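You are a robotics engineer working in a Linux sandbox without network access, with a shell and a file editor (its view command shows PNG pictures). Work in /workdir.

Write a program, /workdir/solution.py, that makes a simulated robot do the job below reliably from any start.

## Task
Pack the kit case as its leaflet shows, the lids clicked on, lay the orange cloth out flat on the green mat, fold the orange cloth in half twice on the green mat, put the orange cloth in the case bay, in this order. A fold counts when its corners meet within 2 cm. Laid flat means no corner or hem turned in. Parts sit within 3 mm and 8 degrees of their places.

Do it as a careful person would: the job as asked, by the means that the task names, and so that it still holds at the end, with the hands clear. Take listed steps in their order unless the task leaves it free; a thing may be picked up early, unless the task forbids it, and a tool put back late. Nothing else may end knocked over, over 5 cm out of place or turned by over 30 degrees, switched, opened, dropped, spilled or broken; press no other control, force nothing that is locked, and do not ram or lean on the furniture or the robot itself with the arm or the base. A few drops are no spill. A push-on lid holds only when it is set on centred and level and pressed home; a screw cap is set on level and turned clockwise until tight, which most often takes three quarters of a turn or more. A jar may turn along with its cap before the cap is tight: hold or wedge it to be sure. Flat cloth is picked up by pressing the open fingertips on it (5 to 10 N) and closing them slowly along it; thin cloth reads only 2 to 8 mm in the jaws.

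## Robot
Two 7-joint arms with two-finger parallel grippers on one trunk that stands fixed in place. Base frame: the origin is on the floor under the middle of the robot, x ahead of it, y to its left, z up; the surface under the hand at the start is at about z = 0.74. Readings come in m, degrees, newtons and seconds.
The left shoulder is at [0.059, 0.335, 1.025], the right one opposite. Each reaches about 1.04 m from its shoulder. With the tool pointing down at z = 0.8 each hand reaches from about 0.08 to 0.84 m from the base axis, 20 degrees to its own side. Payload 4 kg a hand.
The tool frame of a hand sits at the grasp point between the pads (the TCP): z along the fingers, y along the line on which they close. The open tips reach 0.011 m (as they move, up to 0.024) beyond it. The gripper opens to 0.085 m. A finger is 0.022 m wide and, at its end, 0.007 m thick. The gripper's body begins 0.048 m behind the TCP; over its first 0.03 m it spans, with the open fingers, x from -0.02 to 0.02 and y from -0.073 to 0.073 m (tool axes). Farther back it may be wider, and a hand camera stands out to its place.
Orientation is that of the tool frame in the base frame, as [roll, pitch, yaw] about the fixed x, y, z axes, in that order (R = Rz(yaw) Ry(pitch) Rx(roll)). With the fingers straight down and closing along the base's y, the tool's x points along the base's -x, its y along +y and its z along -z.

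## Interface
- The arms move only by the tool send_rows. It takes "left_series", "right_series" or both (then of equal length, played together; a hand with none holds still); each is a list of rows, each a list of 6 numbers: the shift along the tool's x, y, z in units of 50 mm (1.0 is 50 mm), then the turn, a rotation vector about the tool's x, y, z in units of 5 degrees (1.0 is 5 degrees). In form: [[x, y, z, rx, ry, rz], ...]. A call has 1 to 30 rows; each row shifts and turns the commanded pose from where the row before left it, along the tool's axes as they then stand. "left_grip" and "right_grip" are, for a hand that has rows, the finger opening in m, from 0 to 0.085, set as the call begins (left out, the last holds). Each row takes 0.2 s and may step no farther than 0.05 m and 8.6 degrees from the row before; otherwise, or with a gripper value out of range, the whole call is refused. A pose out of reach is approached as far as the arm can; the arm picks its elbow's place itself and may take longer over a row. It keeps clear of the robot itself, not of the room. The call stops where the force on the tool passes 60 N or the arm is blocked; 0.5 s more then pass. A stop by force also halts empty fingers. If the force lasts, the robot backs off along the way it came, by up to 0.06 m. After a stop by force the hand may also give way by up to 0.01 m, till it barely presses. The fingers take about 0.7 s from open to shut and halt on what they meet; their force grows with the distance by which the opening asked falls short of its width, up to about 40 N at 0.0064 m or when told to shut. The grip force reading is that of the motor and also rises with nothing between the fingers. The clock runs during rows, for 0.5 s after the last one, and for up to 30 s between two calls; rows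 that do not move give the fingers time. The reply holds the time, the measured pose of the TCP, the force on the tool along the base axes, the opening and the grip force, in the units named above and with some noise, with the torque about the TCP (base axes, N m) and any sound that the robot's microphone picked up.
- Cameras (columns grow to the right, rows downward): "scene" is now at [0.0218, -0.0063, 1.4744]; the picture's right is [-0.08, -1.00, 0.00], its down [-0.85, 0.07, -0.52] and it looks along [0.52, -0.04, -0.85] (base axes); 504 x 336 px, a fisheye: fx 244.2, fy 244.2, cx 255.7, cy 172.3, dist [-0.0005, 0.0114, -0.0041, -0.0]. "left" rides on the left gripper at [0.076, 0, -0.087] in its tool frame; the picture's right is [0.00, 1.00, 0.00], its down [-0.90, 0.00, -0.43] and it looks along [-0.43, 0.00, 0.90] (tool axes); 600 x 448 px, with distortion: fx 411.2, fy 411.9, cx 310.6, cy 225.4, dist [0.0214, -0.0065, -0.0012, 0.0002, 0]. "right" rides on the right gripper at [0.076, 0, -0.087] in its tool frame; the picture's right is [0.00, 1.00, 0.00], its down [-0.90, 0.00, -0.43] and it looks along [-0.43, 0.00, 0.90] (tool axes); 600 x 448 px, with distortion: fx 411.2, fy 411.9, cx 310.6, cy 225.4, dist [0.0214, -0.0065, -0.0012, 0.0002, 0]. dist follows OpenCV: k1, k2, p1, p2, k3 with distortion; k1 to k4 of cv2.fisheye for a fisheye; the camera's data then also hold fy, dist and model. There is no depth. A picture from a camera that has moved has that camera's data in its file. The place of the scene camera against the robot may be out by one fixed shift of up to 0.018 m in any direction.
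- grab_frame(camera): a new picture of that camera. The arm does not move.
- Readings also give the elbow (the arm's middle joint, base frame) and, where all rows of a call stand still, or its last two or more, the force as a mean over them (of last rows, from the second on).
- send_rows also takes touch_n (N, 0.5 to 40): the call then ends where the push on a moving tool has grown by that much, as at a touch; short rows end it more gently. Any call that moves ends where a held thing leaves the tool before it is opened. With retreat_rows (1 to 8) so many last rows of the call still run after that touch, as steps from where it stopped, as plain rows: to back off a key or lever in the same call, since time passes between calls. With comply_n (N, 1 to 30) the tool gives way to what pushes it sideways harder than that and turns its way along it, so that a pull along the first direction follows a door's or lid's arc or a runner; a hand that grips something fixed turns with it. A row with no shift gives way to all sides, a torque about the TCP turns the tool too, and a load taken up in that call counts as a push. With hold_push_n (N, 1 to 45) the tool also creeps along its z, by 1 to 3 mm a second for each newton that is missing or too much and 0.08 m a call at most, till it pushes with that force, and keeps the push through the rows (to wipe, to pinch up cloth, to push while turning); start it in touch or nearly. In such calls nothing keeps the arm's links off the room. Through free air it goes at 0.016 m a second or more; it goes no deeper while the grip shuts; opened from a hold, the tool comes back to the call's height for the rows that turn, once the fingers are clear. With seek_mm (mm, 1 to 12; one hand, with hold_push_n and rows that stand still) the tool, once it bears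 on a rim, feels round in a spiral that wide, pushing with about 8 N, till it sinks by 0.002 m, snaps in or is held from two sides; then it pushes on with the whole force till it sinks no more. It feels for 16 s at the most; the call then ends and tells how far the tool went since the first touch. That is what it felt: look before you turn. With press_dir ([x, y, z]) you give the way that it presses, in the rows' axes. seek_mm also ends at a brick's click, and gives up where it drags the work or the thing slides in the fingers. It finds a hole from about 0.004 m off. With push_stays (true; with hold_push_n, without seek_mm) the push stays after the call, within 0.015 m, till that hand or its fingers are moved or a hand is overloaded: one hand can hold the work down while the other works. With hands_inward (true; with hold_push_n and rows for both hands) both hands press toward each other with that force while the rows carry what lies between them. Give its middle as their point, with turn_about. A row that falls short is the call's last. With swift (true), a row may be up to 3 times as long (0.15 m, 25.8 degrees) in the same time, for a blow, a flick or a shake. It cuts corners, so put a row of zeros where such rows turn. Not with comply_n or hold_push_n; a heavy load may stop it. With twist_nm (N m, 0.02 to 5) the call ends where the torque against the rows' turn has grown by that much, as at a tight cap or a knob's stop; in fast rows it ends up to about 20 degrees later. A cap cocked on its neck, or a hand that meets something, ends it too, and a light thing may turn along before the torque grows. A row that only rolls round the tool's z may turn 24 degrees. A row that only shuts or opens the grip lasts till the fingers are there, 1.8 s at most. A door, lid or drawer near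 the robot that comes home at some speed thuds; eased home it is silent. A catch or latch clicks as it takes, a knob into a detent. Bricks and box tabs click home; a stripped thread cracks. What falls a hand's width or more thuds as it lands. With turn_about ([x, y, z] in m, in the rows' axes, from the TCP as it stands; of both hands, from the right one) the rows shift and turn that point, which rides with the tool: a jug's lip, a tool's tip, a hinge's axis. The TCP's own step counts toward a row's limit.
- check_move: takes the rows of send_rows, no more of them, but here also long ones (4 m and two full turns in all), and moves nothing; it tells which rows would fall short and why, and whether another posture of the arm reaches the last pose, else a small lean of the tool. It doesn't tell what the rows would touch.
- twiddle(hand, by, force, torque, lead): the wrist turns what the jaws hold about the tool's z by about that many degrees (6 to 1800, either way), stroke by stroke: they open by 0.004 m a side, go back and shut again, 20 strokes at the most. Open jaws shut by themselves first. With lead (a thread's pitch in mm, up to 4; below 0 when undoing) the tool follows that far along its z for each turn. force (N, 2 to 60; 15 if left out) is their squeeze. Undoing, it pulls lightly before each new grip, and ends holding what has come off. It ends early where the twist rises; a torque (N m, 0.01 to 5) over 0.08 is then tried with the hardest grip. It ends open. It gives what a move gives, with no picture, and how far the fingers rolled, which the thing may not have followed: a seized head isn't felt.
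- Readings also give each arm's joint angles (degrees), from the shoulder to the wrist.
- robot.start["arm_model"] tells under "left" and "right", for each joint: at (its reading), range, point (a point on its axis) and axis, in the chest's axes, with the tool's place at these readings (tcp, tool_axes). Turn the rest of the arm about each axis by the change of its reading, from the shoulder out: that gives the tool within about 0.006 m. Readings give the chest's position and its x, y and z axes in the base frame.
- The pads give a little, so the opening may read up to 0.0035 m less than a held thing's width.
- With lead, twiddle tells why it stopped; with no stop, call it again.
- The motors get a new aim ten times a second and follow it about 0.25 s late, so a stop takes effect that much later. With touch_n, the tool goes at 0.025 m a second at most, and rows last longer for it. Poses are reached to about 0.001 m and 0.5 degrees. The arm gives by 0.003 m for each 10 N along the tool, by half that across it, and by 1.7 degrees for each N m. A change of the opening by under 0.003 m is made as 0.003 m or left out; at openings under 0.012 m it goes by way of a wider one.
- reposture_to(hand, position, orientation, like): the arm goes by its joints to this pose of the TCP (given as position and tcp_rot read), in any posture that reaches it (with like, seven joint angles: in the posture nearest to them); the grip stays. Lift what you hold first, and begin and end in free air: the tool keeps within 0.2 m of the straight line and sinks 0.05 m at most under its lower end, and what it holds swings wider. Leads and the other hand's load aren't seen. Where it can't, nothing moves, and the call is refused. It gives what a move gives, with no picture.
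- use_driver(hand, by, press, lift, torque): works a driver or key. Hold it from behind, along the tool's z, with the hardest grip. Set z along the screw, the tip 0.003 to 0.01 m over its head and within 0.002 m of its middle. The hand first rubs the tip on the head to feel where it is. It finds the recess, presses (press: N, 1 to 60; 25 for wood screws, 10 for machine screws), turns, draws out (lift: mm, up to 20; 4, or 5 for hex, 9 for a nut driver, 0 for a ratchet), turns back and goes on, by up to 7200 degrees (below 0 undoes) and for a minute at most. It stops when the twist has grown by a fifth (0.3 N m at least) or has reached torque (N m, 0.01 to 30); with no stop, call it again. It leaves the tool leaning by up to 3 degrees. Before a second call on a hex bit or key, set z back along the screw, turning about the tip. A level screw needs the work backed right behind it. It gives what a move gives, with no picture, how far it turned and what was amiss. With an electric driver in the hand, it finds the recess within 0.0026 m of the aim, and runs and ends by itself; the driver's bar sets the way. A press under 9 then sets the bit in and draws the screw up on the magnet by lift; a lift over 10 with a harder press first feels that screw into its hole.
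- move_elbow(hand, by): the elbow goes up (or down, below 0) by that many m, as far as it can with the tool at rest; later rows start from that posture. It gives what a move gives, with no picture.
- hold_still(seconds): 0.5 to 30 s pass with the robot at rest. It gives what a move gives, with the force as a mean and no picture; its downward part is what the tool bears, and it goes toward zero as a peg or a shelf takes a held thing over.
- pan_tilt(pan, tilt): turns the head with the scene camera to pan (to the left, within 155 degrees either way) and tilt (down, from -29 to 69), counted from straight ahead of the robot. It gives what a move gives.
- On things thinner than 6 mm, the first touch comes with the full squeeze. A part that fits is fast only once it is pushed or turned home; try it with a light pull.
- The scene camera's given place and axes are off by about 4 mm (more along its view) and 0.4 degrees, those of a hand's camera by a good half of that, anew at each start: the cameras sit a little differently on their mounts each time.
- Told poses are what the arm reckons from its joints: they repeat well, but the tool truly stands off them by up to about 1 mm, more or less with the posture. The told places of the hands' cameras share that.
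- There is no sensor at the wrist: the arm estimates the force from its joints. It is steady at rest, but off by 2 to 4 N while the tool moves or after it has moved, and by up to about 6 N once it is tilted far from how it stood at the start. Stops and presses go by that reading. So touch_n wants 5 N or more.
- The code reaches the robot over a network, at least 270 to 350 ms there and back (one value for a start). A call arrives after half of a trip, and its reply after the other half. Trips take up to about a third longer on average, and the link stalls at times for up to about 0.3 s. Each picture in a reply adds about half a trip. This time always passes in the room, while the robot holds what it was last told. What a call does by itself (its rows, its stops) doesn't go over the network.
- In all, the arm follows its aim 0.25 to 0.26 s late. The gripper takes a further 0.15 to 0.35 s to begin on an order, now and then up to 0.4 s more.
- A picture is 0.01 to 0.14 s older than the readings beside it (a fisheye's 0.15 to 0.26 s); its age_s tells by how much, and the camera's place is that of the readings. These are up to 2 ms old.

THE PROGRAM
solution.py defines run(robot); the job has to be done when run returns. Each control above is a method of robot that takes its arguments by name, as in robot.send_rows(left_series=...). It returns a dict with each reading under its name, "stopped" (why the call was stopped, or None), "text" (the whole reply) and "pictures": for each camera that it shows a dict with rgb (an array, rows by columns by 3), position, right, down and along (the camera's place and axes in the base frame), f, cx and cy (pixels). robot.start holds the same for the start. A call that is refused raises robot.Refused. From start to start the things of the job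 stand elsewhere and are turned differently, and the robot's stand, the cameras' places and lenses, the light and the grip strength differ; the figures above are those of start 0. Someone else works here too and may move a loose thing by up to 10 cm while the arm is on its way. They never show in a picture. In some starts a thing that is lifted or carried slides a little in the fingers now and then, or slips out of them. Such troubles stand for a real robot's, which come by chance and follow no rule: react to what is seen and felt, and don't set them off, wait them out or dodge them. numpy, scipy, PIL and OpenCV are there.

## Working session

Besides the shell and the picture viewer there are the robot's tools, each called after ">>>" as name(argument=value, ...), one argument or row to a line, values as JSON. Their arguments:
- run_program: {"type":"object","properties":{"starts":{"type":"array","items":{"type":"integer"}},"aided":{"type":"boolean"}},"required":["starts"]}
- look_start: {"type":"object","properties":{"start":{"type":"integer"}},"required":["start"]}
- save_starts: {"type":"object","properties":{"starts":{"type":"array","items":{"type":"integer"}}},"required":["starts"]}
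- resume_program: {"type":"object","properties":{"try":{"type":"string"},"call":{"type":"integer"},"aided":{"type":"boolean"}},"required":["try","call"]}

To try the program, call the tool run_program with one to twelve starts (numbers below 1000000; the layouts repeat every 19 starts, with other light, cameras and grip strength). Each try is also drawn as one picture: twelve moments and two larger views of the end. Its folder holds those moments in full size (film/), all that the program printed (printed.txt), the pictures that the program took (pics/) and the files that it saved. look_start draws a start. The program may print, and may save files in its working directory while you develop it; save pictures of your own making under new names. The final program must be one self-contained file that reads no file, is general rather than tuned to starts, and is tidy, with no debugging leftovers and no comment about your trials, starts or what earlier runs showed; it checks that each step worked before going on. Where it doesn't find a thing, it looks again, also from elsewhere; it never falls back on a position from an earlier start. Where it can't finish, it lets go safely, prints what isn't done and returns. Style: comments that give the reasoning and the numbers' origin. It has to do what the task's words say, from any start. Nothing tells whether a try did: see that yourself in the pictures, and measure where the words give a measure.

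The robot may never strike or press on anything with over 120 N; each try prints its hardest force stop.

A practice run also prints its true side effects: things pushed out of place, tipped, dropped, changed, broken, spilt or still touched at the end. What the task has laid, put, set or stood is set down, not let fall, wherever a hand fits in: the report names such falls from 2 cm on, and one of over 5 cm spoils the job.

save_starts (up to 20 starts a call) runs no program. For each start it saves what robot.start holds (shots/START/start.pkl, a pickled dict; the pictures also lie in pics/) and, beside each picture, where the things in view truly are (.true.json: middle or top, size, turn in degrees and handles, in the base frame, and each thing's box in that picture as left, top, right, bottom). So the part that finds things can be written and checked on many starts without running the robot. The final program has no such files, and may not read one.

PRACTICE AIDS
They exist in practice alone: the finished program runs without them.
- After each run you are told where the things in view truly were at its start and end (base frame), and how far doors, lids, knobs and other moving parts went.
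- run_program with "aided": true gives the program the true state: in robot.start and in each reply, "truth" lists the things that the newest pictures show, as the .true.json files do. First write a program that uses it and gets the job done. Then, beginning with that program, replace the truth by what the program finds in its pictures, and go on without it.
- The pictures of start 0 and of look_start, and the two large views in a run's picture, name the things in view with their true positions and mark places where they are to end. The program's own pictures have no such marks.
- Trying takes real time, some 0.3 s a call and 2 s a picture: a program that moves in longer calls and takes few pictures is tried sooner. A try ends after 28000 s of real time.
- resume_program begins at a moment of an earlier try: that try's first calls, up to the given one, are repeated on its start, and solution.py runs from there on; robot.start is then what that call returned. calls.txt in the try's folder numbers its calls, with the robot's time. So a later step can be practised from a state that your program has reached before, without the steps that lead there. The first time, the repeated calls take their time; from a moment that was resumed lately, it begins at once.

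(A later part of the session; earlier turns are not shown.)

```bash
cd /workdir; cat runs/070_start123/log.txt | cut -c1-170 | head -215 | grep -v "^[0-9]* pic" | awk 'NR>20' | sed 's/ F [-0-9.]* [-0-9.]* / F /' | cut -c1-130
```

```text
22 r 0.3983 -0.2974 0.8693 -245 -0 0 F -1.6 w 0.0852 0.0 q 12 16 9 119 -3 44 -66 t 56.4 70  
23 r 0.3981 -0.2974 0.8693 -260 0 0 F -0.4 w 0.0852 0.0 q 15 16 12 119 -5 44 -79 t 57.8 72  
25 r 0.3980 -0.2976 0.8801 -260 0 0 F -0.6 w 0.0852 0.1 q 15 15 12 118 -4 46 -79 t 59.9 76  
26 r 0.3999 -0.3998 1.0003 -180 -0 -0 F -1.3 w 0.0852 0.1 q -5 7 7 103 -1 70 13 t 62.9 79  
27 l 0.5579 0.1642 1.0590 180 25 0 F -1.0 w 0.0852 0.1 q -6 16 -40 90 27 58 -42 t 65.8 82  
NOTE ('red', 'yellow', 'blue')
29 l 0.5240 0.1489 1.0598 180 25 0 F -1.1 w 0.0852 0.0 q -4 12 -41 94 27 57 -45 t 68.8 90  
31 l 0.3927 0.2382 1.0602 180 25 -0 F -1.2 w 0.0852 0.1 q -15 -14 -29 115 -1 53 -13 t 71.5 94  
33 l 0.3949 0.0382 1.0599 180 25 -0 F -1.0 w 0.0852 0.1 q 7 13 -60 97 36 69 -77 t 74.4 98  
35 l 0.3924 -0.1611 1.0595 180 25 0 F -0.8 w 0.0852 0.0 q 45 38 -49 62 53 89 -87 t 77.2 103  
37 l 0.4153 0.0968 0.8400 160 -0 -0 F -0.4 w 0.0624 0.1 q -5 45 -62 104 46 60 -55 t 86.1 124  
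39 l 0.4135 0.0967 0.8072 160 0 0 F 0.5 w 0.0624 0.0 q -2 47 -58 106 49 55 -58 t 88.2 128  
40 l 0.4133 0.0971 0.7609 160 0 0 F 1.7 w 0.0624 0.0 q 0 51 -53 109 55 50 -62 t 91.3 131 {'touch_n': 7} 
41 l 0.4134 0.0971 0.7612 160 0 -0 F 1.6 w 0.0427 21.7 q 0 51 -53 109 55 50 -62 t 93.7 134  
42 l 0.4135 0.0971 0.7612 160 0 -0 F 1.6 w 0.0427 22.6 q 0 51 -53 109 55 50 -62 t 94.9 136  
TRUTH red parts pot [0.413, 0.097, 0.846] tilt 1 yaw -95.0
44 l 0.4135 0.0969 0.8502 160 0 0 F -0.4 w 0.0427 22.4 q -5 43 -62 104 44 61 -55 t 97.3 142  
TRUTH red parts pot [0.507, 0.262, 0.846] tilt 1 yaw -166.0
45 l 0.5072 0.2622 0.8506 90 0 0 F -1.0 w 0.0425 21.7 q -32 57 -78 98 59 75 30 t 100.1 146  
HELD ('red', 'pot') [ 0.1  0.8 21.2] [ 1.3 -0.   4. ] 1.0 0.81
TRUTH red parts pot [0.507, 0.234, 0.801] tilt 1 yaw 169.0
47 l 0.5071 0.2339 0.8057 65 -0 0 F -1.0 w 0.0425 22.4 q -27 64 -78 100 65 75 48 t 102.9 153  
TRUTH red parts pot [0.507, 0.235, 0.785] tilt 1 yaw 169.0
48 l 0.5071 0.2342 0.7892 65 -0 0 F -0.3 w 0.0425 21.8 q -27 66 -77 100 68 74 47 t 104.4 155  
TRUTH red parts pot [0.507, 0.234, 0.767] tilt 2 yaw -162.0
49 l 0.5071 0.2336 0.7719 90 0 -0 F 4.8 w 0.042 20.3 q -26 64 -72 101 67 69 23 t 109.2 163 {'touch_n': 12} 
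INSERT ('red', 'pot') 0.7 False
TRUTH red parts pot [0.506, 0.233, 0.767] tilt 0 yaw -162.0
50 l 0.5067 0.2336 0.7719 90 0 -0 F -0.4 w 0.0564 0.1 q -26 64 -72 101 67 69 23 t 111.3 167  
51 l 0.5068 0.2350 0.8478 90 -0 -0 F 0.7 w 0.0564 0.0 q -28 58 -78 97 59 76 27 t 112.7 169  
52 l 0.5056 0.2530 0.8595 90 -0 -0 F -0.3 w 0.0852 0.0 q -31 57 -79 97 58 77 30 t 114.5 171  
SEATED ('red', 'pot') [ 0.3 -0.6] 0.82 0.8
54 l 0.3394 0.1992 0.8394 140 0 0 F -0.1 w 0.0624 0.0 q -25 38 -73 125 48 53 -37 t 117.7 177  
56 l 0.3392 0.1987 0.8063 140 -0 -0 F 1.1 w 0.0624 0.0 q -21 42 -67 127 54 48 -42 t 120.0 182  
57 l 0.3397 0.1990 0.7620 140 -0 0 F 0.5 w 0.0624 0.1 q -15 46 -59 130 64 43 -51 t 123.0 185 {'touch_n': 7} 
58 l 0.3396 0.1990 0.7623 140 -0 0 F 0.4 w 0.0439 22.9 q -15 46 -59 130 64 43 -51 t 125.4 188  
59 l 0.3396 0.1990 0.7623 140 -0 0 F 0.6 w 0.0439 22.8 q -15 46 -59 130 64 43 -51 t 126.6 191  
TRUTH yellow parts pot [0.338, 0.2, 0.848] tilt 0 yaw 125.0
61 l 0.3390 0.1990 0.8493 140 -0 0 F -0.3 w 0.0439 22.6 q -26 38 -75 124 46 55 -36 t 129.0 198  
TRUTH yellow parts pot [0.506, 0.205, 0.849] tilt 0 yaw 76.0
62 l 0.5070 0.2039 0.8500 90 0 -0 F -0.1 w 0.0439 22.5 q -24 58 -78 96 59 76 24 t 131.5 202  
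HELD ('yellow', 'pot') [-0.3  0.8 22.3] [0.1 0.2 0.3] 0.3 0.82
TRUTH yellow parts pot [0.506, 0.174, 0.802] tilt 1 yaw 50.0
64 l 0.5057 0.1728 0.8030 65 -0 -0 F -0.1 w 0.0439 22.6 q -19 65 -77 96 65 76 43 t 134.4 210  
TRUTH yellow parts pot [0.507, 0.173, 0.785] tilt 0 yaw 50.0
65 l 0.5066 0.1723 0.7861 65 0 0 F -0.4 w 0.0439 22.8 q -19 66 -76 98 67 74 42 t 135.9 213  
TRUTH yellow parts pot [0.507, 0.173, 0.767] tilt 0 yaw 75.0
66 l 0.5070 0.1723 0.7685 90 -0 0 F 3.4 w 0.0439 22.3 q -17 65 -71 98 66 70 17 t 140.8 222 {'touch_n': 12} 
INSERT ('yellow', 'pot') 0.2 False
67 l 0.5066 0.1733 0.7663 90 0 0 F 0.4 w 0.0559 0.0 q -18 65 -71 98 67 69 17 t 142.4 224  
68 l 0.5071 0.1732 0.8506 90 0 0 F -0.6 w 0.0559 0.0 q -19 59 -78 94 59 77 22 t 144.0 227  
69 l 0.5059 0.1933 0.8593 90 0 0 F 0.9 w 0.0847 0.1 q -22 58 -79 95 58 78 24 t 145.3 228  
SEATED ('yellow', 'pot') [ 0.6 -0.2] 0.88 0.8
71 l 0.5710 -0.0484 0.8397 90 -0 0 F 0.4 w 0.0619 0.0 q 15 69 -70 53 61 87 26 t 148.5 234  
73 l 0.5727 -0.0462 0.8065 90 -0 0 F 1.5 w 0.0619 0.1 q 14 71 -68 55 62 84 24 t 150.8 239  
74 l 0.5717 -0.0474 0.7604 90 0 0 F 0.4 w 0.0619 0.0 q 14 74 -67 58 64 79 22 t 153.8 243 {'touch_n': 7} 
75 l 0.5718 -0.0475 0.7608 90 0 0 F 0.6 w 0.0437 22.2 q 14 74 -67 58 64 79 22 t 156.2 245  
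76 l 0.5718 -0.0475 0.7608 90 0 0 F 0.4 w 0.0437 22.9 q 14 74 -67 58 64 79 22 t 157.4 247  
TRUTH blue parts pot [0.571, -0.046, 0.85] tilt 0 yaw 43.0
78 l 0.5716 -0.0472 0.8500 90 0 0 F 0.0 w 0.0437 22.0 q 15 68 -70 53 61 88 25 t 159.7 252  
TRUTH blue parts pot [0.506, 0.144, 0.85] tilt 0 yaw 43.0
79 l 0.5062 0.1429 0.8498 90 0 -0 F -0.7 w 0.0437 22.7 q -15 59 -76 92 58 77 20 t 161.9 256  
HELD ('blue', 'pot') [-0.3  0.7 20.8] [-0.  -0.1  0.1] -0.3 0.73
TRUTH blue parts pot [0.507, 0.112, 0.8] tilt 0 yaw 18.0
81 l 0.5063 0.1112 0.8003 65 -0 -0 F -0.8 w 0.0437 22.6 q -10 66 -76 91 65 76 39 t 164.8 262  
TRUTH blue parts pot [0.507, 0.113, 0.785] tilt 0 yaw 17.0
82 l 0.5061 0.1124 0.7845 65 0 0 F 0.0 w 0.0437 22.5 q -10 67 -75 93 67 75 38 t 166.2 264  
TRUTH blue parts pot [0.506, 0.112, 0.767] tilt 1 yaw 43.0
83 l 0.5065 0.1112 0.7669 90 -0 -0 F 4.1 w 0.0437 22.3 q -9 66 -70 93 66 71 14 t 171.1 272 {'touch_n': 12} 
INSERT ('blue', 'pot') 0.1 False
84 l 0.5066 0.1111 0.7669 90 -0 -0 F -0.6 w 0.0557 0.0 q -9 66 -70 93 66 71 14 t 173.2 276  
85 l 0.5069 0.1112 0.8483 90 -0 -0 F 1.2 w 0.0557 0.0 q -10 60 -76 89 59 78 18 t 174.8 278  
86 l 0.5057 0.1327 0.8598 90 -0 -0 F 0.4 w 0.0852 0.0 q -13 58 -77 90 58 79 19 t 176.5 280  
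SEATED ('blue', 'pot') [0.  0.6] 0.86 0.79
88 l 0.3427 0.0614 0.8392 90 1 0 F -1.1 w 0.0624 0.1 q -1 52 -77 111 56 67 -8 t 179.4 284  
90 l 0.3417 0.0595 0.7808 90 -0 -0 F 0.3 w 0.0624 0.1 q 1 57 -71 114 64 61 -13 t 181.7 288  
91 l 0.3425 0.0606 0.7464 90 -0 0 F 0.3 w 0.0624 0.1 q 3 60 -66 115 69 58 -16 t 184.1 291 {'touch_n': 7} 
92 l 0.3426 0.0606 0.7466 90 -0 0 F 0.4 w 0.0437 23.1 q 3 60 -67 115 69 58 -16 t 186.3 294  
93 l 0.3426 0.0606 0.7466 90 -0 0 F 0.4 w 0.0437 22.6 q 3 60 -67 115 69 58 -16 t 187.5 296  
TRUTH red pot lid [0.416, 0.067, 0.748] tilt 180 yaw -4.0
95 l 0.3426 0.0600 0.8503 90 -0 -0 F -0.1 w 0.0329 0.0 q -2 51 -78 110 55 69 -7 t 190.0 301  ['stopped in row 3 (left hand): the h
96 l 0.3426 0.0603 0.8505 90 -0 -0 F -0.4 w 0.0355 0.1 q -2 51 -78 110 55 69 -7 t 191.1 302  
97 l 0.5056 0.2620 0.8500 90 -0 -0 F 0.2 w 0.0355 0.0 q -32 59 -80 98 60 77 29 t 193.5 305  
TROUBLE the red lid has slipped out
99 l 0.5056 0.2620 0.8501 90 -0 -0 F 0.1 w 0.0629 0.1 q -32 59 -80 98 60 77 29 t 196.0 310  
100 l 0.5063 0.2514 0.8595 90 -0 0 F 0.1 w 0.0852 0.1 q -31 58 -81 97 59 78 29 t 197.7 312  
SEATED ('red', 'lid') [ 0.3 -6.8] 0.29 0.79
102 l 0.5061 0.2512 0.8802 90 -0 -0 F 0.5 w 0.0852 0.1 q -31 56 -82 96 57 80 30 t 199.5 316  
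103 l 0.5233 0.1475 1.0600 180 25 1 F -1.5 w 0.0852 0.1 q -21 22 -71 93 43 66 -59 t 203.6 321  
105 l 0.3940 0.2385 1.0587 180 25 -0 F -0.7 w 0.0852 0.1 q -74 26 -126 115 43 69 -64 t 206.7 326  
107 l 0.3946 0.0378 1.0603 180 25 -0 F -1.7 w 0.0852 0.2 q -70 -15 -109 97 2 58 -42 t 209.6 331  
109 l 0.3940 -0.1612 1.0591 180 25 0 F -1.0 w 0.0852 0.0 q -87 -39 -122 62 -14 75 -46 t 212.2 335  
111 l 0.4164 0.0657 0.8403 150 -0 0 F 0.7 w 0.0624 0.0 q -121 -35 -142 101 -25 52 20 t 218.1 346  
113 l 0.4175 0.0648 0.7812 150 -0 0 F 0.0 w 0.0624 0.1 q -124 -40 -146 104 -30 44 23 t 220.3 350  
114 l 0.4182 0.0639 0.7457 150 -0 -0 F 0.5 w 0.0624 0.0 q -126 -44 -149 105 -34 39 26 t 222.7 353 {'touch_n': 7} 
TRUTH red pot lid [0.416, 0.065, 0.748] tilt 180 yaw -4.0
115 l 0.4181 0.0638 0.7457 150 -0 -0 F 0.7 w 0.0437 22.3 q -126 -44 -149 105 -34 39 27 t 224.9 356  
116 l 0.4181 0.0638 0.7457 150 -0 -0 F 0.6 w 0.0437 21.9 q -126 -44 -149 105 -34 39 27 t 226.1 358  
TRUTH red pot lid [0.416, 0.065, 0.853] tilt 180 yaw -4.0
118 l 0.4177 0.0637 0.8507 150 0 -0 F 0.1 w 0.0437 22.5 q -121 -34 -142 100 -24 53 19 t 228.4 365  
TRUTH red pot lid [0.505, 0.265, 0.852] tilt 180 yaw -63.0
119 l 0.5056 0.2624 0.8492 90 -0 -0 F 0.2 w 0.0437 22.9 q -159 -31 -157 99 -14 51 97 t 231.1 369  
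HELD ('red', 'lid') [1.4 0.4 5.7] [-0.5 -0.1  0.1] -1.0 0.78
TRUTH red pot lid [0.509, 0.236, 0.814] tilt 180 yaw -88.0
121 l 0.5079 0.2335 0.8117 66 0 -0 F 0.1 w 0.0437 22.1 q -152 -37 -151 100 -23 47 126 t 233.8 376  
TRUTH red pot lid [0.508, 0.235, 0.798] tilt 180 yaw -88.0
122 l 0.5074 0.2329 0.7955 65 0 0 F 0.7 w 0.0437 22.5 q -150 -39 -149 101 -26 46 129 t 235.3 379  
TRUTH red pot lid [0.509, 0.235, 0.796] tilt 180 yaw -68.0
123 l 0.5093 0.2330 0.7936 85 0 -0 F 3.0 w 0.0437 22.2 q -145 -42 -139 101 -35 49 116 t 240.4 389 {'touch_n': 12} ["stopped in row
INSERT ('red', 'lid') 5.9 False
TRUTH red pot lid [0.509, 0.236, 0.852] tilt 180 yaw -68.0
124 l 0.5096 0.2338 0.8498 85 0 -0 F -0.4 w 0.0437 22.4 q -142 -37 -135 98 -30 57 113 t 241.7 391  
TRUTH red pot lid [0.506, 0.265, 0.852] tilt 180 yaw -63.0
125 l 0.5062 0.2625 0.8493 90 -0 0 F -0.7 w 0.0437 22.6 q -145 -37 -135 99 -30 57 112 t 242.9 393  
HELD ('red', 'lid') [1.4 0.4 5.7] [ 0.  -0.1  0.1] -1.3 0.77
TRUTH red pot lid [0.509, 0.235, 0.814] tilt 179 yaw -88.0
127 l 0.5081 0.2326 0.8118 65 0 0 F 0.7 w 0.0437 22.5 q -146 -39 -142 100 -29 50 132 t 245.7 399  
TRUTH red pot lid [0.508, 0.236, 0.798] tilt 179 yaw -88.0
128 l 0.5070 0.2335 0.7958 65 0 0 F -1.1 w 0.0437 22.3 q -147 -40 -143 101 -31 48 133 t 247.1 402  
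TRUTH red pot lid [0.509, 0.235, 0.796] tilt 180 yaw -85.0
129 l 0.5091 0.2331 0.7935 68 -0 0 F 1.1 w 0.0437 22.3 q -146 -41 -142 100 -32 48 130 t 251.7 412 {'touch_n': 12} ["stopped in row
INSERT ('red', 'lid') 5.8 False
TRUTH red pot lid [0.51, 0.236, 0.852] tilt 180 yaw -85.0
130 l 0.5090 0.2336 0.8496 68 -0 0 F -0.5 w 0.0437 22.5 q -144 -36 -138 97 -28 56 127 t 253.1 414  
TRUTH red pot lid [0.506, 0.265, 0.852] tilt 179 yaw -63.0
131 l 0.5057 0.2629 0.8498 90 0 0 F 0.2 w 0.0437 21.9 q -144 -37 -133 99 -31 56 112 t 254.7 417  
HELD ('red', 'lid') [1.4 0.4 5.7] [ 0.6 -0.6  0.2] -1.0 0.77
TRUTH red pot lid [0.503, 0.379, 0.761] tilt 143 yaw 174.0
133 l 0.5078 0.2327 0.8123 65 -0 -0 F 0.7 w 0.0312 0.1 q -146 -39 -141 100 -30 51 132 t 257.4 424  ['stopped in row 5 (left hand):
TRUTH red pot lid [0.492, 0.373, 0.748] tilt 180 yaw -170.0
134 l 0.5077 0.2330 0.8122 65 -0 -0 F 0.9 w 0.0353 0.0 q -146 -39 -141 100 -30 51 133 t 258.6 425  
135 l 0.5083 0.2330 0.7952 65 -0 0 F 0.2 w 0.0353 0.0 q -146 -41 -142 100 -32 49 133 t 260.1 428  
136 l 0.5072 0.2341 0.7870 90 0 -0 F 3.8 w 0.0353 0.4 q -143 -43 -136 102 -39 50 114 t 265.0 433 {'touch_n': 12} 
137 l 0.5080 0.2335 0.7866 90 0 -0 F 22.7 w 0.0341 3.7 q -143 -44 -136 101 -39 50 114 t 268.0 440 {'hold_push_n': 25} 
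INSERT ('red', 'lid') -1.1 False
138 l 0.5083 0.2331 0.7874 91 0 -0 F 0.2 w 0.0564 0.0 q -143 -44 -135 101 -39 50 114 t 270.7 444  
139 l 0.5062 0.2327 0.8378 90 0 -0 F 0.2 w 0.0564 0.0 q -140 -39 -132 99 -34 57 111 t 272.1 445  
140 l 0.5063 0.2329 0.8228 90 -0 -0 F -0.1 w 0.0067 0.0 q -140 -41 -132 99 -36 55 112 t 273.6 447  
141 l 0.5061 0.2325 0.7926 90 0 0 F 0.9 w 0.0067 0.0 q -141 -44 -134 101 -39 51 114 t 275.6 450 {'touch_n': 6} 
142 l 0.5073 0.2320 0.7502 90 0 0 F 10.3 w 0.0067 0.1 q -143 -48 -137 103 -43 46 118 t 278.1 453 {'hold_push_n': 30} 
143 l 0.5060 0.2327 0.8445 90 0 0 F -0.3 w 0.0067 0.1 q -138 -39 -129 98 -35 58 111 t 279.5 455  
PRESS ('red', 'lid') -47.8 False
144 l 0.5067 0.2522 0.8604 90 -0 -0 F -1.1 w 0.0852 0.0 q -141 -38 -129 98 -33 60 113 t 281.3 457  
SEATED ('red', 'lid') [ 0.2 -6.4] 0.28 0.79
TROUBLE the red lid does not sit right
146 l 0.5067 0.2522 0.8603 90 -0 -0 F -1.1 w 0.0624 0.1 q -141 -38 -129 98 -33 60 113 t 283.7 461  
147 l 0.5067 0.2523 0.8594 90 -0 -0 F -0.4 w 0.0852 0.0 q -141 -38 -129 98 -33 60 113 t 285.5 463  
SEATED ('red', 'lid') [ 0.4 -6.6] 0.28 0.79
149 l 0.5062 0.2523 0.8801 90 -0 -0 F -0.5 w 0.0852 0.2 q -140 -36 -128 96 -31 62 111 t 287.3 467  
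150 l 0.5231 0.1478 1.0595 180 25 0 F 0.1 w 0.0852 0.1 q -96 -35 -84 93 -40 66 13 t 291.3 472  
152 l 0.3939 0.2383 1.0594 180 25 -0 F -2.1 w 0.0852 0.0 q -64 -31 -49 115 -32 63 23 t 293.9 477  
154 l 0.3954 0.0389 1.0605 180 25 0 F -2.0 w 0.0852 0.1 q -65 -36 -77 97 -31 66 -11 t 296.7 482  
```

```bash
cd /workdir; grep -n "60 N\|passes\|force on the tool" runs/070_start131/log.txt | grep -v "as much as" | cut -c1-330; grep -h -B6 -A6 "too much\|60" runs/070_start131/calls.txt | grep -i -B3 -A3 "stop" | head -30; for d in runs/06[89]_start* runs/070_start*; do echo -n "$d: "; awk '$2=="l"||$2=="r"{for(i=1;i<=NF;i++) if($i=="q"){a=$(i+1);c=$(i+3); if(a<0)a=-a; if(c<0)c=-c; if(a>m[$2])m[$2]=a; if(c>n[$2])n[$2]=c}} END{print "L",m["l"],n["l"],"R",m["r"],n["r"]}' $d/log.txt; done
```

```text
318:226 r 0.6620 -0.2847 0.7468 -123 0 -0 F -3.3 1.0 1.0 w 0.0044 24.7 q -2 56 -13 70 14 54 43 t 445.3 930  ['stopped in row 2 (right hand): the force on the tool passed its limit at 60 N (the readings are from after the stop); the commanded pose is now the measured one']
runs/068_start87: L 41 23 R 51 30
runs/069_start114: L 75 94 R 67 65
runs/069_start119: L 45 59 R 44 31
runs/069_start120: L 76 69 R 36 59
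runs/069_start121: L 67 80 R 57 42
runs/069_start122: L 47 58 R 53 38
runs/069_start123: L 149 151 R 88 57
runs/069_start126: L 70 88 R 66 37
runs/069_start128: L 69 77 R 60 38
runs/069_start129: L 167 150 R 58 37
runs/069_start130: L 70 92 R 40 34
runs/069_start131: L 69 94 R 63 54
runs/069_start132: L 60 71 R 44 32
runs/070_start114: L 153 157 R 50 36
runs/070_start119: L 47 61 R 51 31
runs/070_start120: L 75 69 R 175 148
runs/070_start121: L 157 148 R 49 31
runs/070_start122: L 55 60 R 45 37
runs/070_start123: L 168 157 R 15 26
runs/070_start126: L 70 88 R 51 39
runs/070_start128: L 65 72 R 47 33
runs/070_start129: L 166 150 R 74 41
runs/070_start130: L 70 90 R 71 58
runs/070_start131: L 149 149 R 51 42
runs/070_start132: L 64 74 R 52 37
```

```bash
cd /workdir; cat dev/cz.py; python dev/cz.py 070 114,119,121,122,129,130,131,132 clear,pinned,half,ploughed,hang,bay 6 190,80,590,290 0.8; cp v/a.png v/b.png
```

```text
# dev/cz.py RUN starts tags : the left pictures at CUSP / NOTE tags
exec(open('/workdir/dev/t.py').read())
import re
ims=[]; tags=sys.argv[3].split(',')
for s in sys.argv[2].split(','):
    d='/workdir/runs/%s_start%s/'%(sys.argv[1],s); L=open(d+'log.txt').read().split('\n'); last=None
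    for l in L:
        m=re.match(r'(\d+) pic (\w+) (\w+)',l)
        if m: last=m.group(3)
        t='CUSP' if l.startswith('CUSP') else l.split()[2] if re.match(r'NOTE \d',l) else None
        if t in tags:
            im=cv2.imread(d+'pics/'+last+'.png')[::-1,::-1]; x0,y0,x1,y1=eval(sys.argv[5]); im=im[y0:y1,x0:x1]
            im=np.clip(im*(235/np.percentile(im,99)),0,255).astype(np.uint8); k=float(sys.argv[6])
            im=cv2.resize(im,None,fx=k,fy=k,interpolation=cv2.INTER_CUBIC); cv2.putText(im,s+' '+(l[:9] if t=='CUSP' else t),(3,14),0,.5,(0,255,255),1); ims.append(im)
mont(ims,int(sys.argv[4]),1,size=ims[0].shape[1::-1])
```

View /workdir/v/b.png

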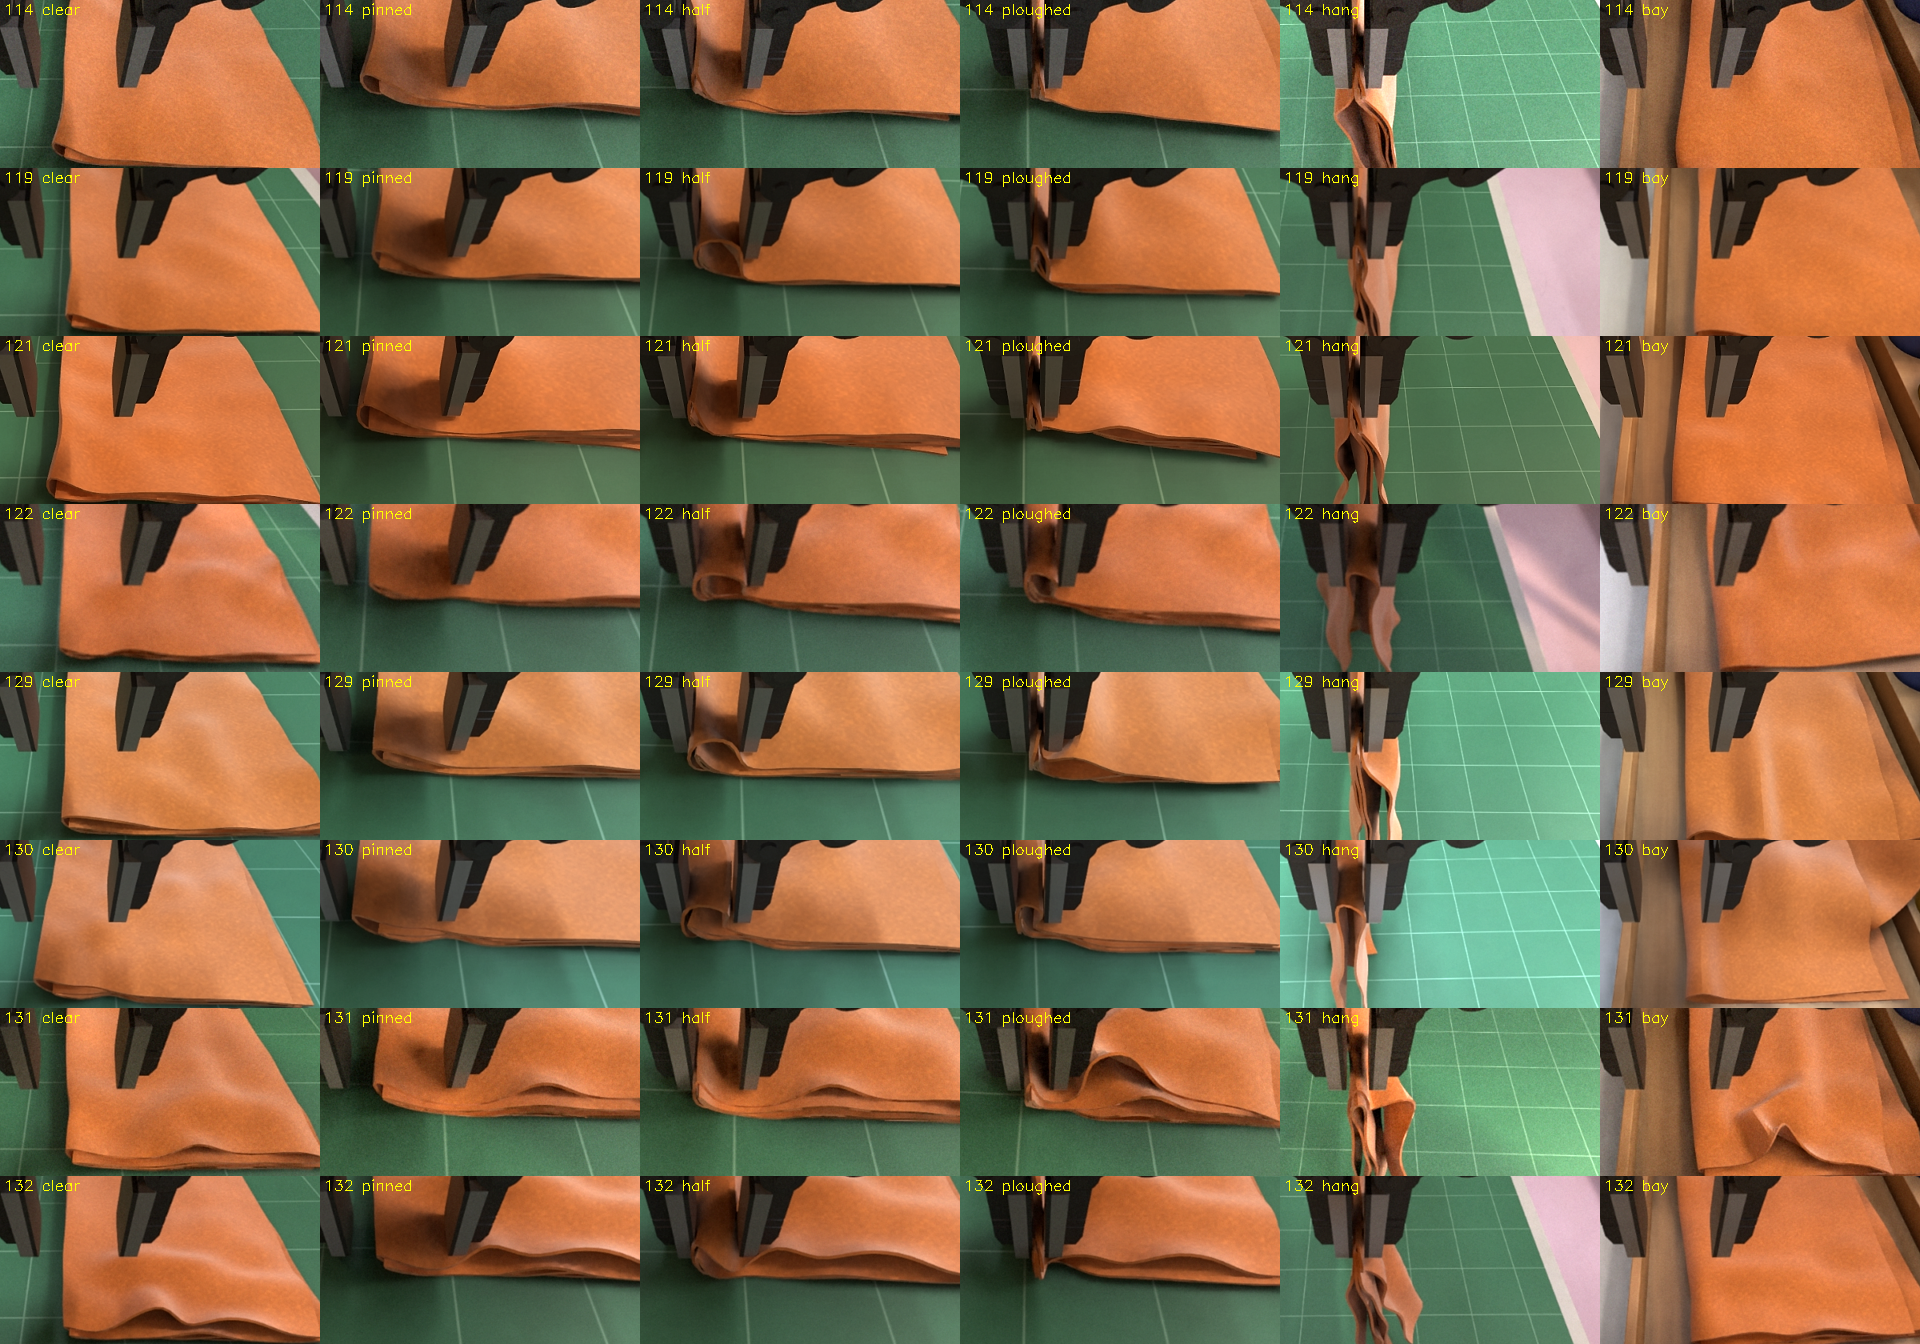

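```bash
cd /workdir; python dev/cz.py 070 120,128,114,129 tent,closed,thin,pinched 6 190,90,390,220 1.6; cp v/a.png v/b.png; for d in runs/05[0-9]_start* runs/06[0-9]_start* runs/070_start*; do [ -f $d/log.txt ] || continue; awk -v d=$d '/PACKED/{p=t} /^[0-9]+ [lr] /{for(i=1;i<=NF;i++) if($i=="t"){t=$(i+2); c=$(i+1)}} /^SHEET (1.0|0.99)/{f=1} f&&/^SHEET 0.[45]/&&!g{g=t; gc=c} END{if(p&&g) print d, "packed",p,"fold1",g,gc,"end",t,c}' $d/log.txt; done | sort -k5 -n | head -60
```

```text
runs/070_start130 packed 476 fold1 1150 509.2 end 1925 710.7
runs/070_start119 packed 474 fold1 1204 545.5 end 1802 720.7
runs/059_start100 packed 479 fold1 1283 551.2 end 2149 779.4
runs/070_start121 packed 573 fold1 1324 571.5 end 2024 747.1
runs/069_start119 packed 546 fold1 1431 539.9 end 2266 711.3
runs/059_start108 packed 472 fold1 1437 552.3 end 2304 783.1
runs/070_start120 packed 478 fold1 1453 625.4 end 2190 793.8
runs/069_start121 packed 552 fold1 1467 544.1 end 3147 969.6
runs/070_start122 packed 472 fold1 1476 624.5 end 2198 817.7
runs/070_start128 packed 472 fold1 1485 601.9 end 2185 799.9
runs/070_start132 packed 501 fold1 1499 586.1 end 2106 758.9
runs/059_start103 packed 455 fold1 1549 623.9 end 2135 794.7
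runs/069_start130 packed 565 fold1 1553 536.0 end 3147 841.3
runs/070_start114 packed 547 fold1 1557 692.6 end 2263 873.7
runs/069_start114 packed 595 fold1 1582 561.4 end 3149 890.7
runs/070_start129 packed 587 fold1 1586 678.1 end 2260 859.9
runs/059_start106 packed 526 fold1 1587 623.8 end 1859 706.0
runs/069_start131 packed 592 fold1 1594 563.0 end 2694 862.4
runs/069_start129 packed 672 fold1 1646 601.9 end 2457 770.7
runs/059_start101 packed 471 fold1 1657 698.3 end 1859 776.4
runs/059_start97 packed 512 fold1 1669 695.0 end 2188 855.1
runs/070_start126 packed 479 fold1 1680 694.9 end 2255 877.8
runs/059_start109 packed 620 fold1 1700 703.8 end 2299 859.0
runs/059_start111 packed 470 fold1 1715 671.0 end 2654 938.9
runs/069_start122 packed 527 fold1 1739 594.5 end 2467 762.0
runs/069_start126 packed 542 fold1 1772 613.5 end 2609 780.3
runs/059_start105 packed 465 fold1 1779 662.7 end 2366 827.4
runs/069_start132 packed 548 fold1 1850 590.9 end 2625 786.3
runs/069_start120 packed 587 fold1 1892 631.0 end 2738 797.7
runs/069_start128 packed 597 fold1 1909 643.3 end 2467 759.1
runs/070_start131 packed 545 fold1 1971 768.1 end 2623 953.1
runs/069_start123 packed 617 fold1 2070 734.7 end 2895 945.0
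runs/059_start96 packed 511 fold1 2118 860.1 end 2821 1049.2
runs/059_start99 packed 533 fold1 2504 861.4 end 2899 958.1
```

View /workdir/v/b.png

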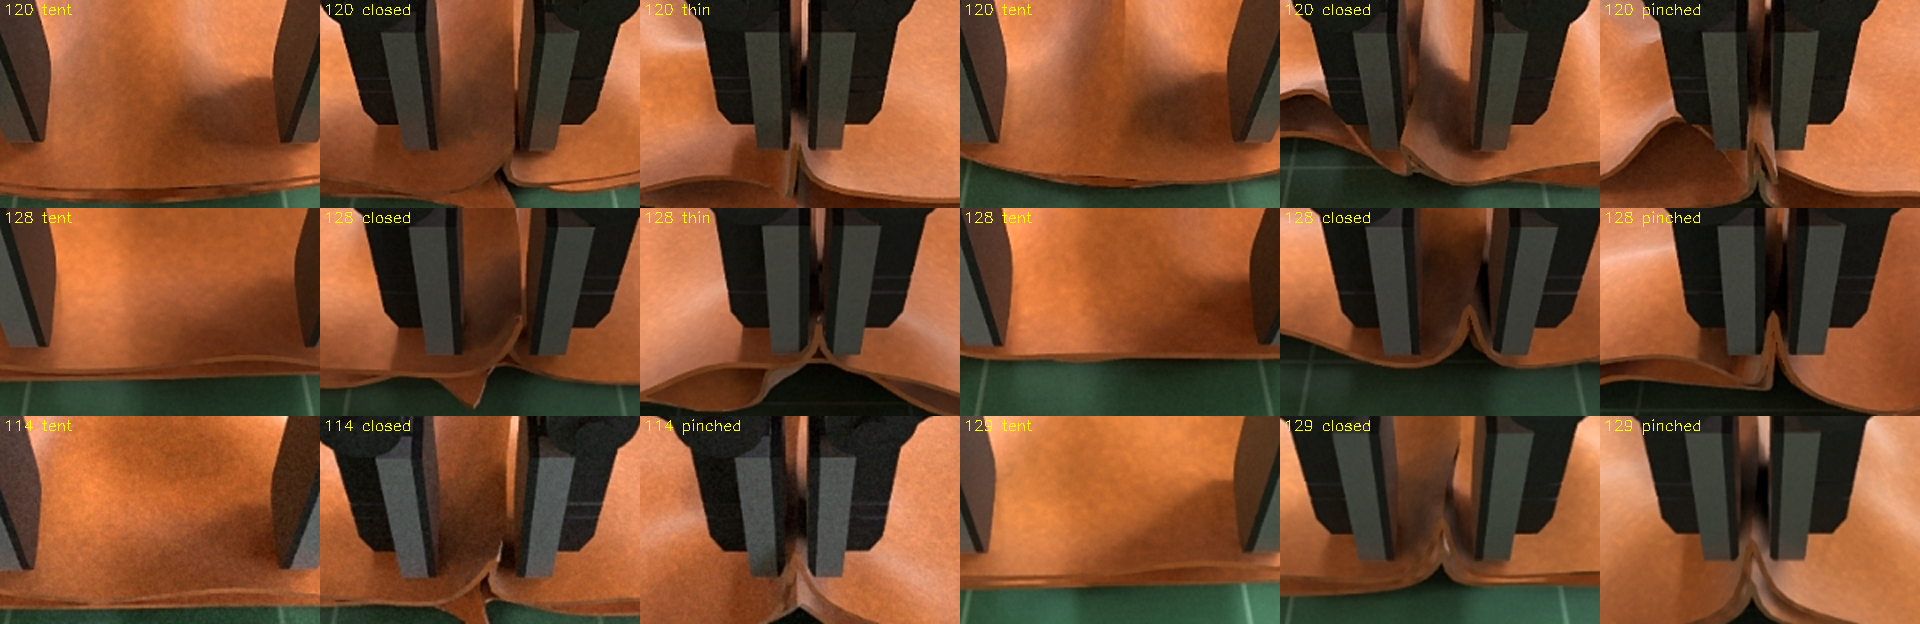

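```bash
cd /workdir; sed -n 300,326p runs/070_start131/log.txt | cut -c1-250; cat runs/070_start131/printed.txt | tail -5; grep -n " r " runs/070_start120/log.txt | awk '{for(i=1;i<=NF;i++) if($i=="q"){print $1,$3,$4,$5,$6,$7,$8,"q",$(i+1),$(i+2),$(i+3),$(i+4),$(i+5),$(i+6),$(i+7)}}' | awk '{c=$11; if(c<0)c=-c; if(c>50) print}' | head -12; grep -n "SHEET\|PAIR\|FLAWS" runs/070_start120/log.txt | cut -c1-100
```

```text
215 l 0.6761 -0.1635 0.8204 134 4 -21 F 2.1 -0.6 2.5 w 0.0299 0.0 q 26 70 -25 29 9 67 10 t 422.9 866  
215 r 0.6737 -0.2666 0.8211 -178 -0 18 F -0.9 0.3 -4.6 w 0.0299 0.0 q -8 53 -11 63 -9 64 8 t 422.9 866  
216 l 0.3985 0.4000 0.9988 180 0 -0 F 0.6 -0.2 1.4 w 0.0853 0.1 q -21 7 -10 103 1 69 10 t 427.6 871  
216 r 0.5142 -0.2153 1.0591 -180 25 -0 F 0.7 -0.4 -3.2 w 0.0853 0.1 q 13 4 -7 100 11 51 -25 t 427.6 871  
217 pic right 255_right [[0.635, -0.135, 0.741], [0.659, -0.315, 0.741], [0.42, -0.18, 0.764], [0.457, -0.188, 0.773]] 0.33 0.774
SHEET 0.327 [ 0.5671 -0.2109] 0.3 [0.2465 0.13  ] 0.0453
FLAWS [(0, 108), (90, 124), (-180, 108), (-90, 124), (45, 38), (135, 2), (-135, 4), (-45, 11)] [0] 0
PAIR [(array([ 0.656, -0.13 ]), -102, np.float64(0.61)), (array([ 0.699, -0.302]), 151, np.float64(0.82))] 0.39
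218 r 0.6637 -0.2834 0.8262 -119 -0 -0 F 0.5 -0.2 -2.0 w 0.0463 0.0 q -3 51 -16 64 13 65 48 t 432.4 877  
219 pic right 258_right
CORNER right [ 0.6938 -0.3063] 147 0.49
220 r 0.6595 -0.2833 0.7598 -123 -0 0 F -0.8 -0.6 -2.1 w 0.0463 0.0 q -2 55 -14 69 13 56 43 t 434.6 882  
221 r 0.6612 -0.2844 0.7405 -123 0 0 F 1.2 -1.8 -0.2 w 0.0463 0.1 q -2 57 -13 70 14 54 43 t 436.6 888 {'touch_n': 5} ["stopped in row 6 (right hand): the force on the tool changed by as much as was asked; the commanded pose now lies on the row's line
222 r 0.6624 -0.2843 0.7397 -123 0 0 F -1.6 -2.2 8.8 w 0.0473 1.6 q -2 57 -13 69 14 54 43 t 438.1 893 {'hold_push_n': 9} 
223 r 0.6639 -0.2832 0.7426 -123 1 0 F -1.0 0.0 10.1 w 0.0099 3.8 q -2 56 -13 70 14 53 43 t 440.6 904 {'hold_push_n': 9} 
224 r 0.6643 -0.2833 0.7426 -123 1 0 F -0.3 0.8 11.2 w 0.0047 24.7 q -2 57 -13 69 14 54 43 t 442.6 913  
225 r 0.6644 -0.2833 0.7426 -123 1 0 F -0.1 0.8 11.1 w 0.0047 24.3 q -2 57 -13 69 14 54 43 t 443.8 918  
GRIP [0.0047]
226 r 0.6620 -0.2847 0.7468 -123 0 -0 F -3.3 1.0 1.0 w 0.0044 24.7 q -2 56 -13 70 14 54 43 t 445.3 930  ['stopped in row 2 (right hand): the force on the tool passed its limit at 60 N (the readings are from after the stop); the commanded pose is now 
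227 r 0.6618 -0.2853 0.7449 -123 1 0 F 0.2 -0.9 -2.6 w 0.0304 0.2 q -2 56 -13 70 14 54 43 t 447.1 941  
228 r 0.6719 -0.2854 0.8199 -123 1 0 F 0.3 -1.1 -2.9 w 0.0304 0.0 q -2 52 -14 64 12 64 44 t 448.8 945  
229 r 0.6535 -0.2796 0.8259 -123 0 -0 F -0.3 -1.0 -3.1 w 0.0463 0.0 q -2 49 -14 68 12 63 43 t 450.0 946  
230 pic right 269_right [[0.633, -0.138, 0.748], [0.675, -0.325, 0.741], [0.431, -0.225, 0.755], [0.463, -0.203, 0.764]] 0.36 0.776
CORNER right [ 0.674  -0.3239] 104 0.6
231 r 0.6628 -0.2773 0.7591 -166 -0 -0 F 1.5 -0.9 -1.1 w 0.0463 0.1 q 3 55 -3 68 3 56 6 t 452.8 951  
232 r 0.6628 -0.2773 0.7403 -166 -0 0 F 0.1 0.3 0.0 w 0.0463 0.6 q 2 56 -3 69 3 54 7 t 454.9 957 {'touch_n': 5} ["stopped in row 6 (right hand): the force on the tool changed by as much as was asked; the commanded pose now lies on the row's line, as 
233 r 0.6638 -0.2778 0.7394 -166 0 0 F -1.9 -0.8 9.4 w 0.0476 2.5 q 3 56 -3 69 3 53 7 t 456.4 963 {'hold_push_n': 9} 
The kit is packed and the folded cloth lies in the bay.
402:259 0.5598 -0.4045 0.8901 -178 -0 0 q 136 -45 121 87 40 70 -20
404:260 0.5583 -0.3686 0.8008 -179 0 -0 q 142 -51 127 94 46 58 -29
406:261 0.5580 -0.3688 0.7600 -178 0 -0 q 144 -54 130 96 50 54 -32
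408:263 0.5578 -0.3681 0.7413 -179 0 -0 q 144 -56 131 96 52 52 -33
410:264 0.5584 -0.3684 0.7410 -178 0 -0 q 144 -56 131 96 52 52 -33
412:265 0.3225 -0.3706 0.7410 -180 0 0 q 136 -38 138 141 73 25 -62
414:266 0.5964 -0.3739 0.7412 -180 0 0 q 145 -61 127 87 54 59 -32
416:267 0.6242 -0.3740 0.7411 -180 0 0 q 147 -63 126 81 53 62 -30
418:268 0.6236 -0.3761 0.8135 -180 -0 0 q 145 -58 122 78 49 70 -27
420:269 0.6243 -0.3759 0.8199 -180 -0 0 q 145 -58 122 77 49 70 -27
422:270 0.5128 -0.2653 1.0602 -180 25 -0 q 112 -16 85 104 31 56 -37
424:272 0.4466 -0.1445 1.0598 -180 25 -0 q 114 -3 75 106 22 56 -47
233:SHEET 0.217 [ 0.6302 -0.2318] 44.8 [0.1452 0.1308] 0.0369
234:FLAWS [(45, 209), (135, 123), (-135, 209), (-45, 123), (90, 6), (180, 11), (-90, 1), (0, 17)] []
235:PAIR [(array([ 0.562, -0.206]), -74, np.float64(0.84)), (array([ 0.633, -0.325]), 116, np.float6
282:SHEET 0.627 [ 0.5533 -0.2898] -4.2 [0.2797 0.2142] 0.0553
283:FLAWS [(-4, 74), (86, 40), (176, 74), (-94, 40), (41, 0), (131, 55), (-139, 24), (-49, 0)] [0] 0
303:SHEET 0.629 [ 0.503 -0.277] -88.0 [0.2852 0.2097] 0.0503
304:FLAWS [(-88, 69), (2, 44), (92, 69), (-178, 44), (-43, 1), (47, 50), (137, 29), (-133, 1)] [-86.
328:SHEET 0.703 [ 0.5683 -0.2737] 86.7 [0.293  0.2191] 0.0243
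329:FLAWS [(87, 61), (177, 35), (-93, 61), (-3, 35), (132, 24), (-138, 1), (-48, 1), (42, 8)] [-88. 
349:SHEET 0.703 [ 0.5003 -0.2661] 0.2 [0.2931 0.2197] 0.0242
350:FLAWS [(0, 61), (90, 34), (-180, 61), (-90, 34), (45, 24), (135, 2), (-135, 0), (-45, 7)] [-175.
374:SHEET 0.876 [ 0.505 -0.263] 0.5 [0.3533 0.223 ] 0.004
375:FLAWS [(0, 2), (90, 31), (-180, 2), (-90, 31), (45, 2), (135, 0), (-135, 4), (-45, 4)] [-175.  -
399:SHEET 0.874 [ 0.5043 -0.2669] -88.5 [0.3522 0.2235] 0.0043
400:FLAWS [(-88, 2), (2, 31), (92, 2), (-178, 31), (-43, 2), (47, 1), (137, 4), (-133, 3)] [  95. -1
426:SHEET 0.997 [ 0.5558 -0.2612] -89.2 [0.3541 0.2536] 0.0058
427:FLAWS [(-89, 5), (1, 1), (91, 1), (-179, 2), (-44, 4), (46, 2), (136, 1), (-134, 6)] [  93. -179
447:SHEET 1.001 [ 0.5039 -0.2648] -0.3 [0.3547 0.2543] 0.0053
448:FLAWS [(0, 5), (90, 1), (180, 1), (-90, 2), (45, 4), (135, 2), (-135, 2), (-45, 5)] [-178.  -90.
493:SHEET 0.508 [ 0.4251 -0.236 ] 88.8 [0.2587 0.1765] 0.0029
513:SHEET 0.507 [ 0.5041 -0.2635] 0.3 [0.2582 0.1766] 0.0048
597:SHEET 0.267 [ 0.5536 -0.2064] 89.8 [0.179  0.1342] 0.0076
```

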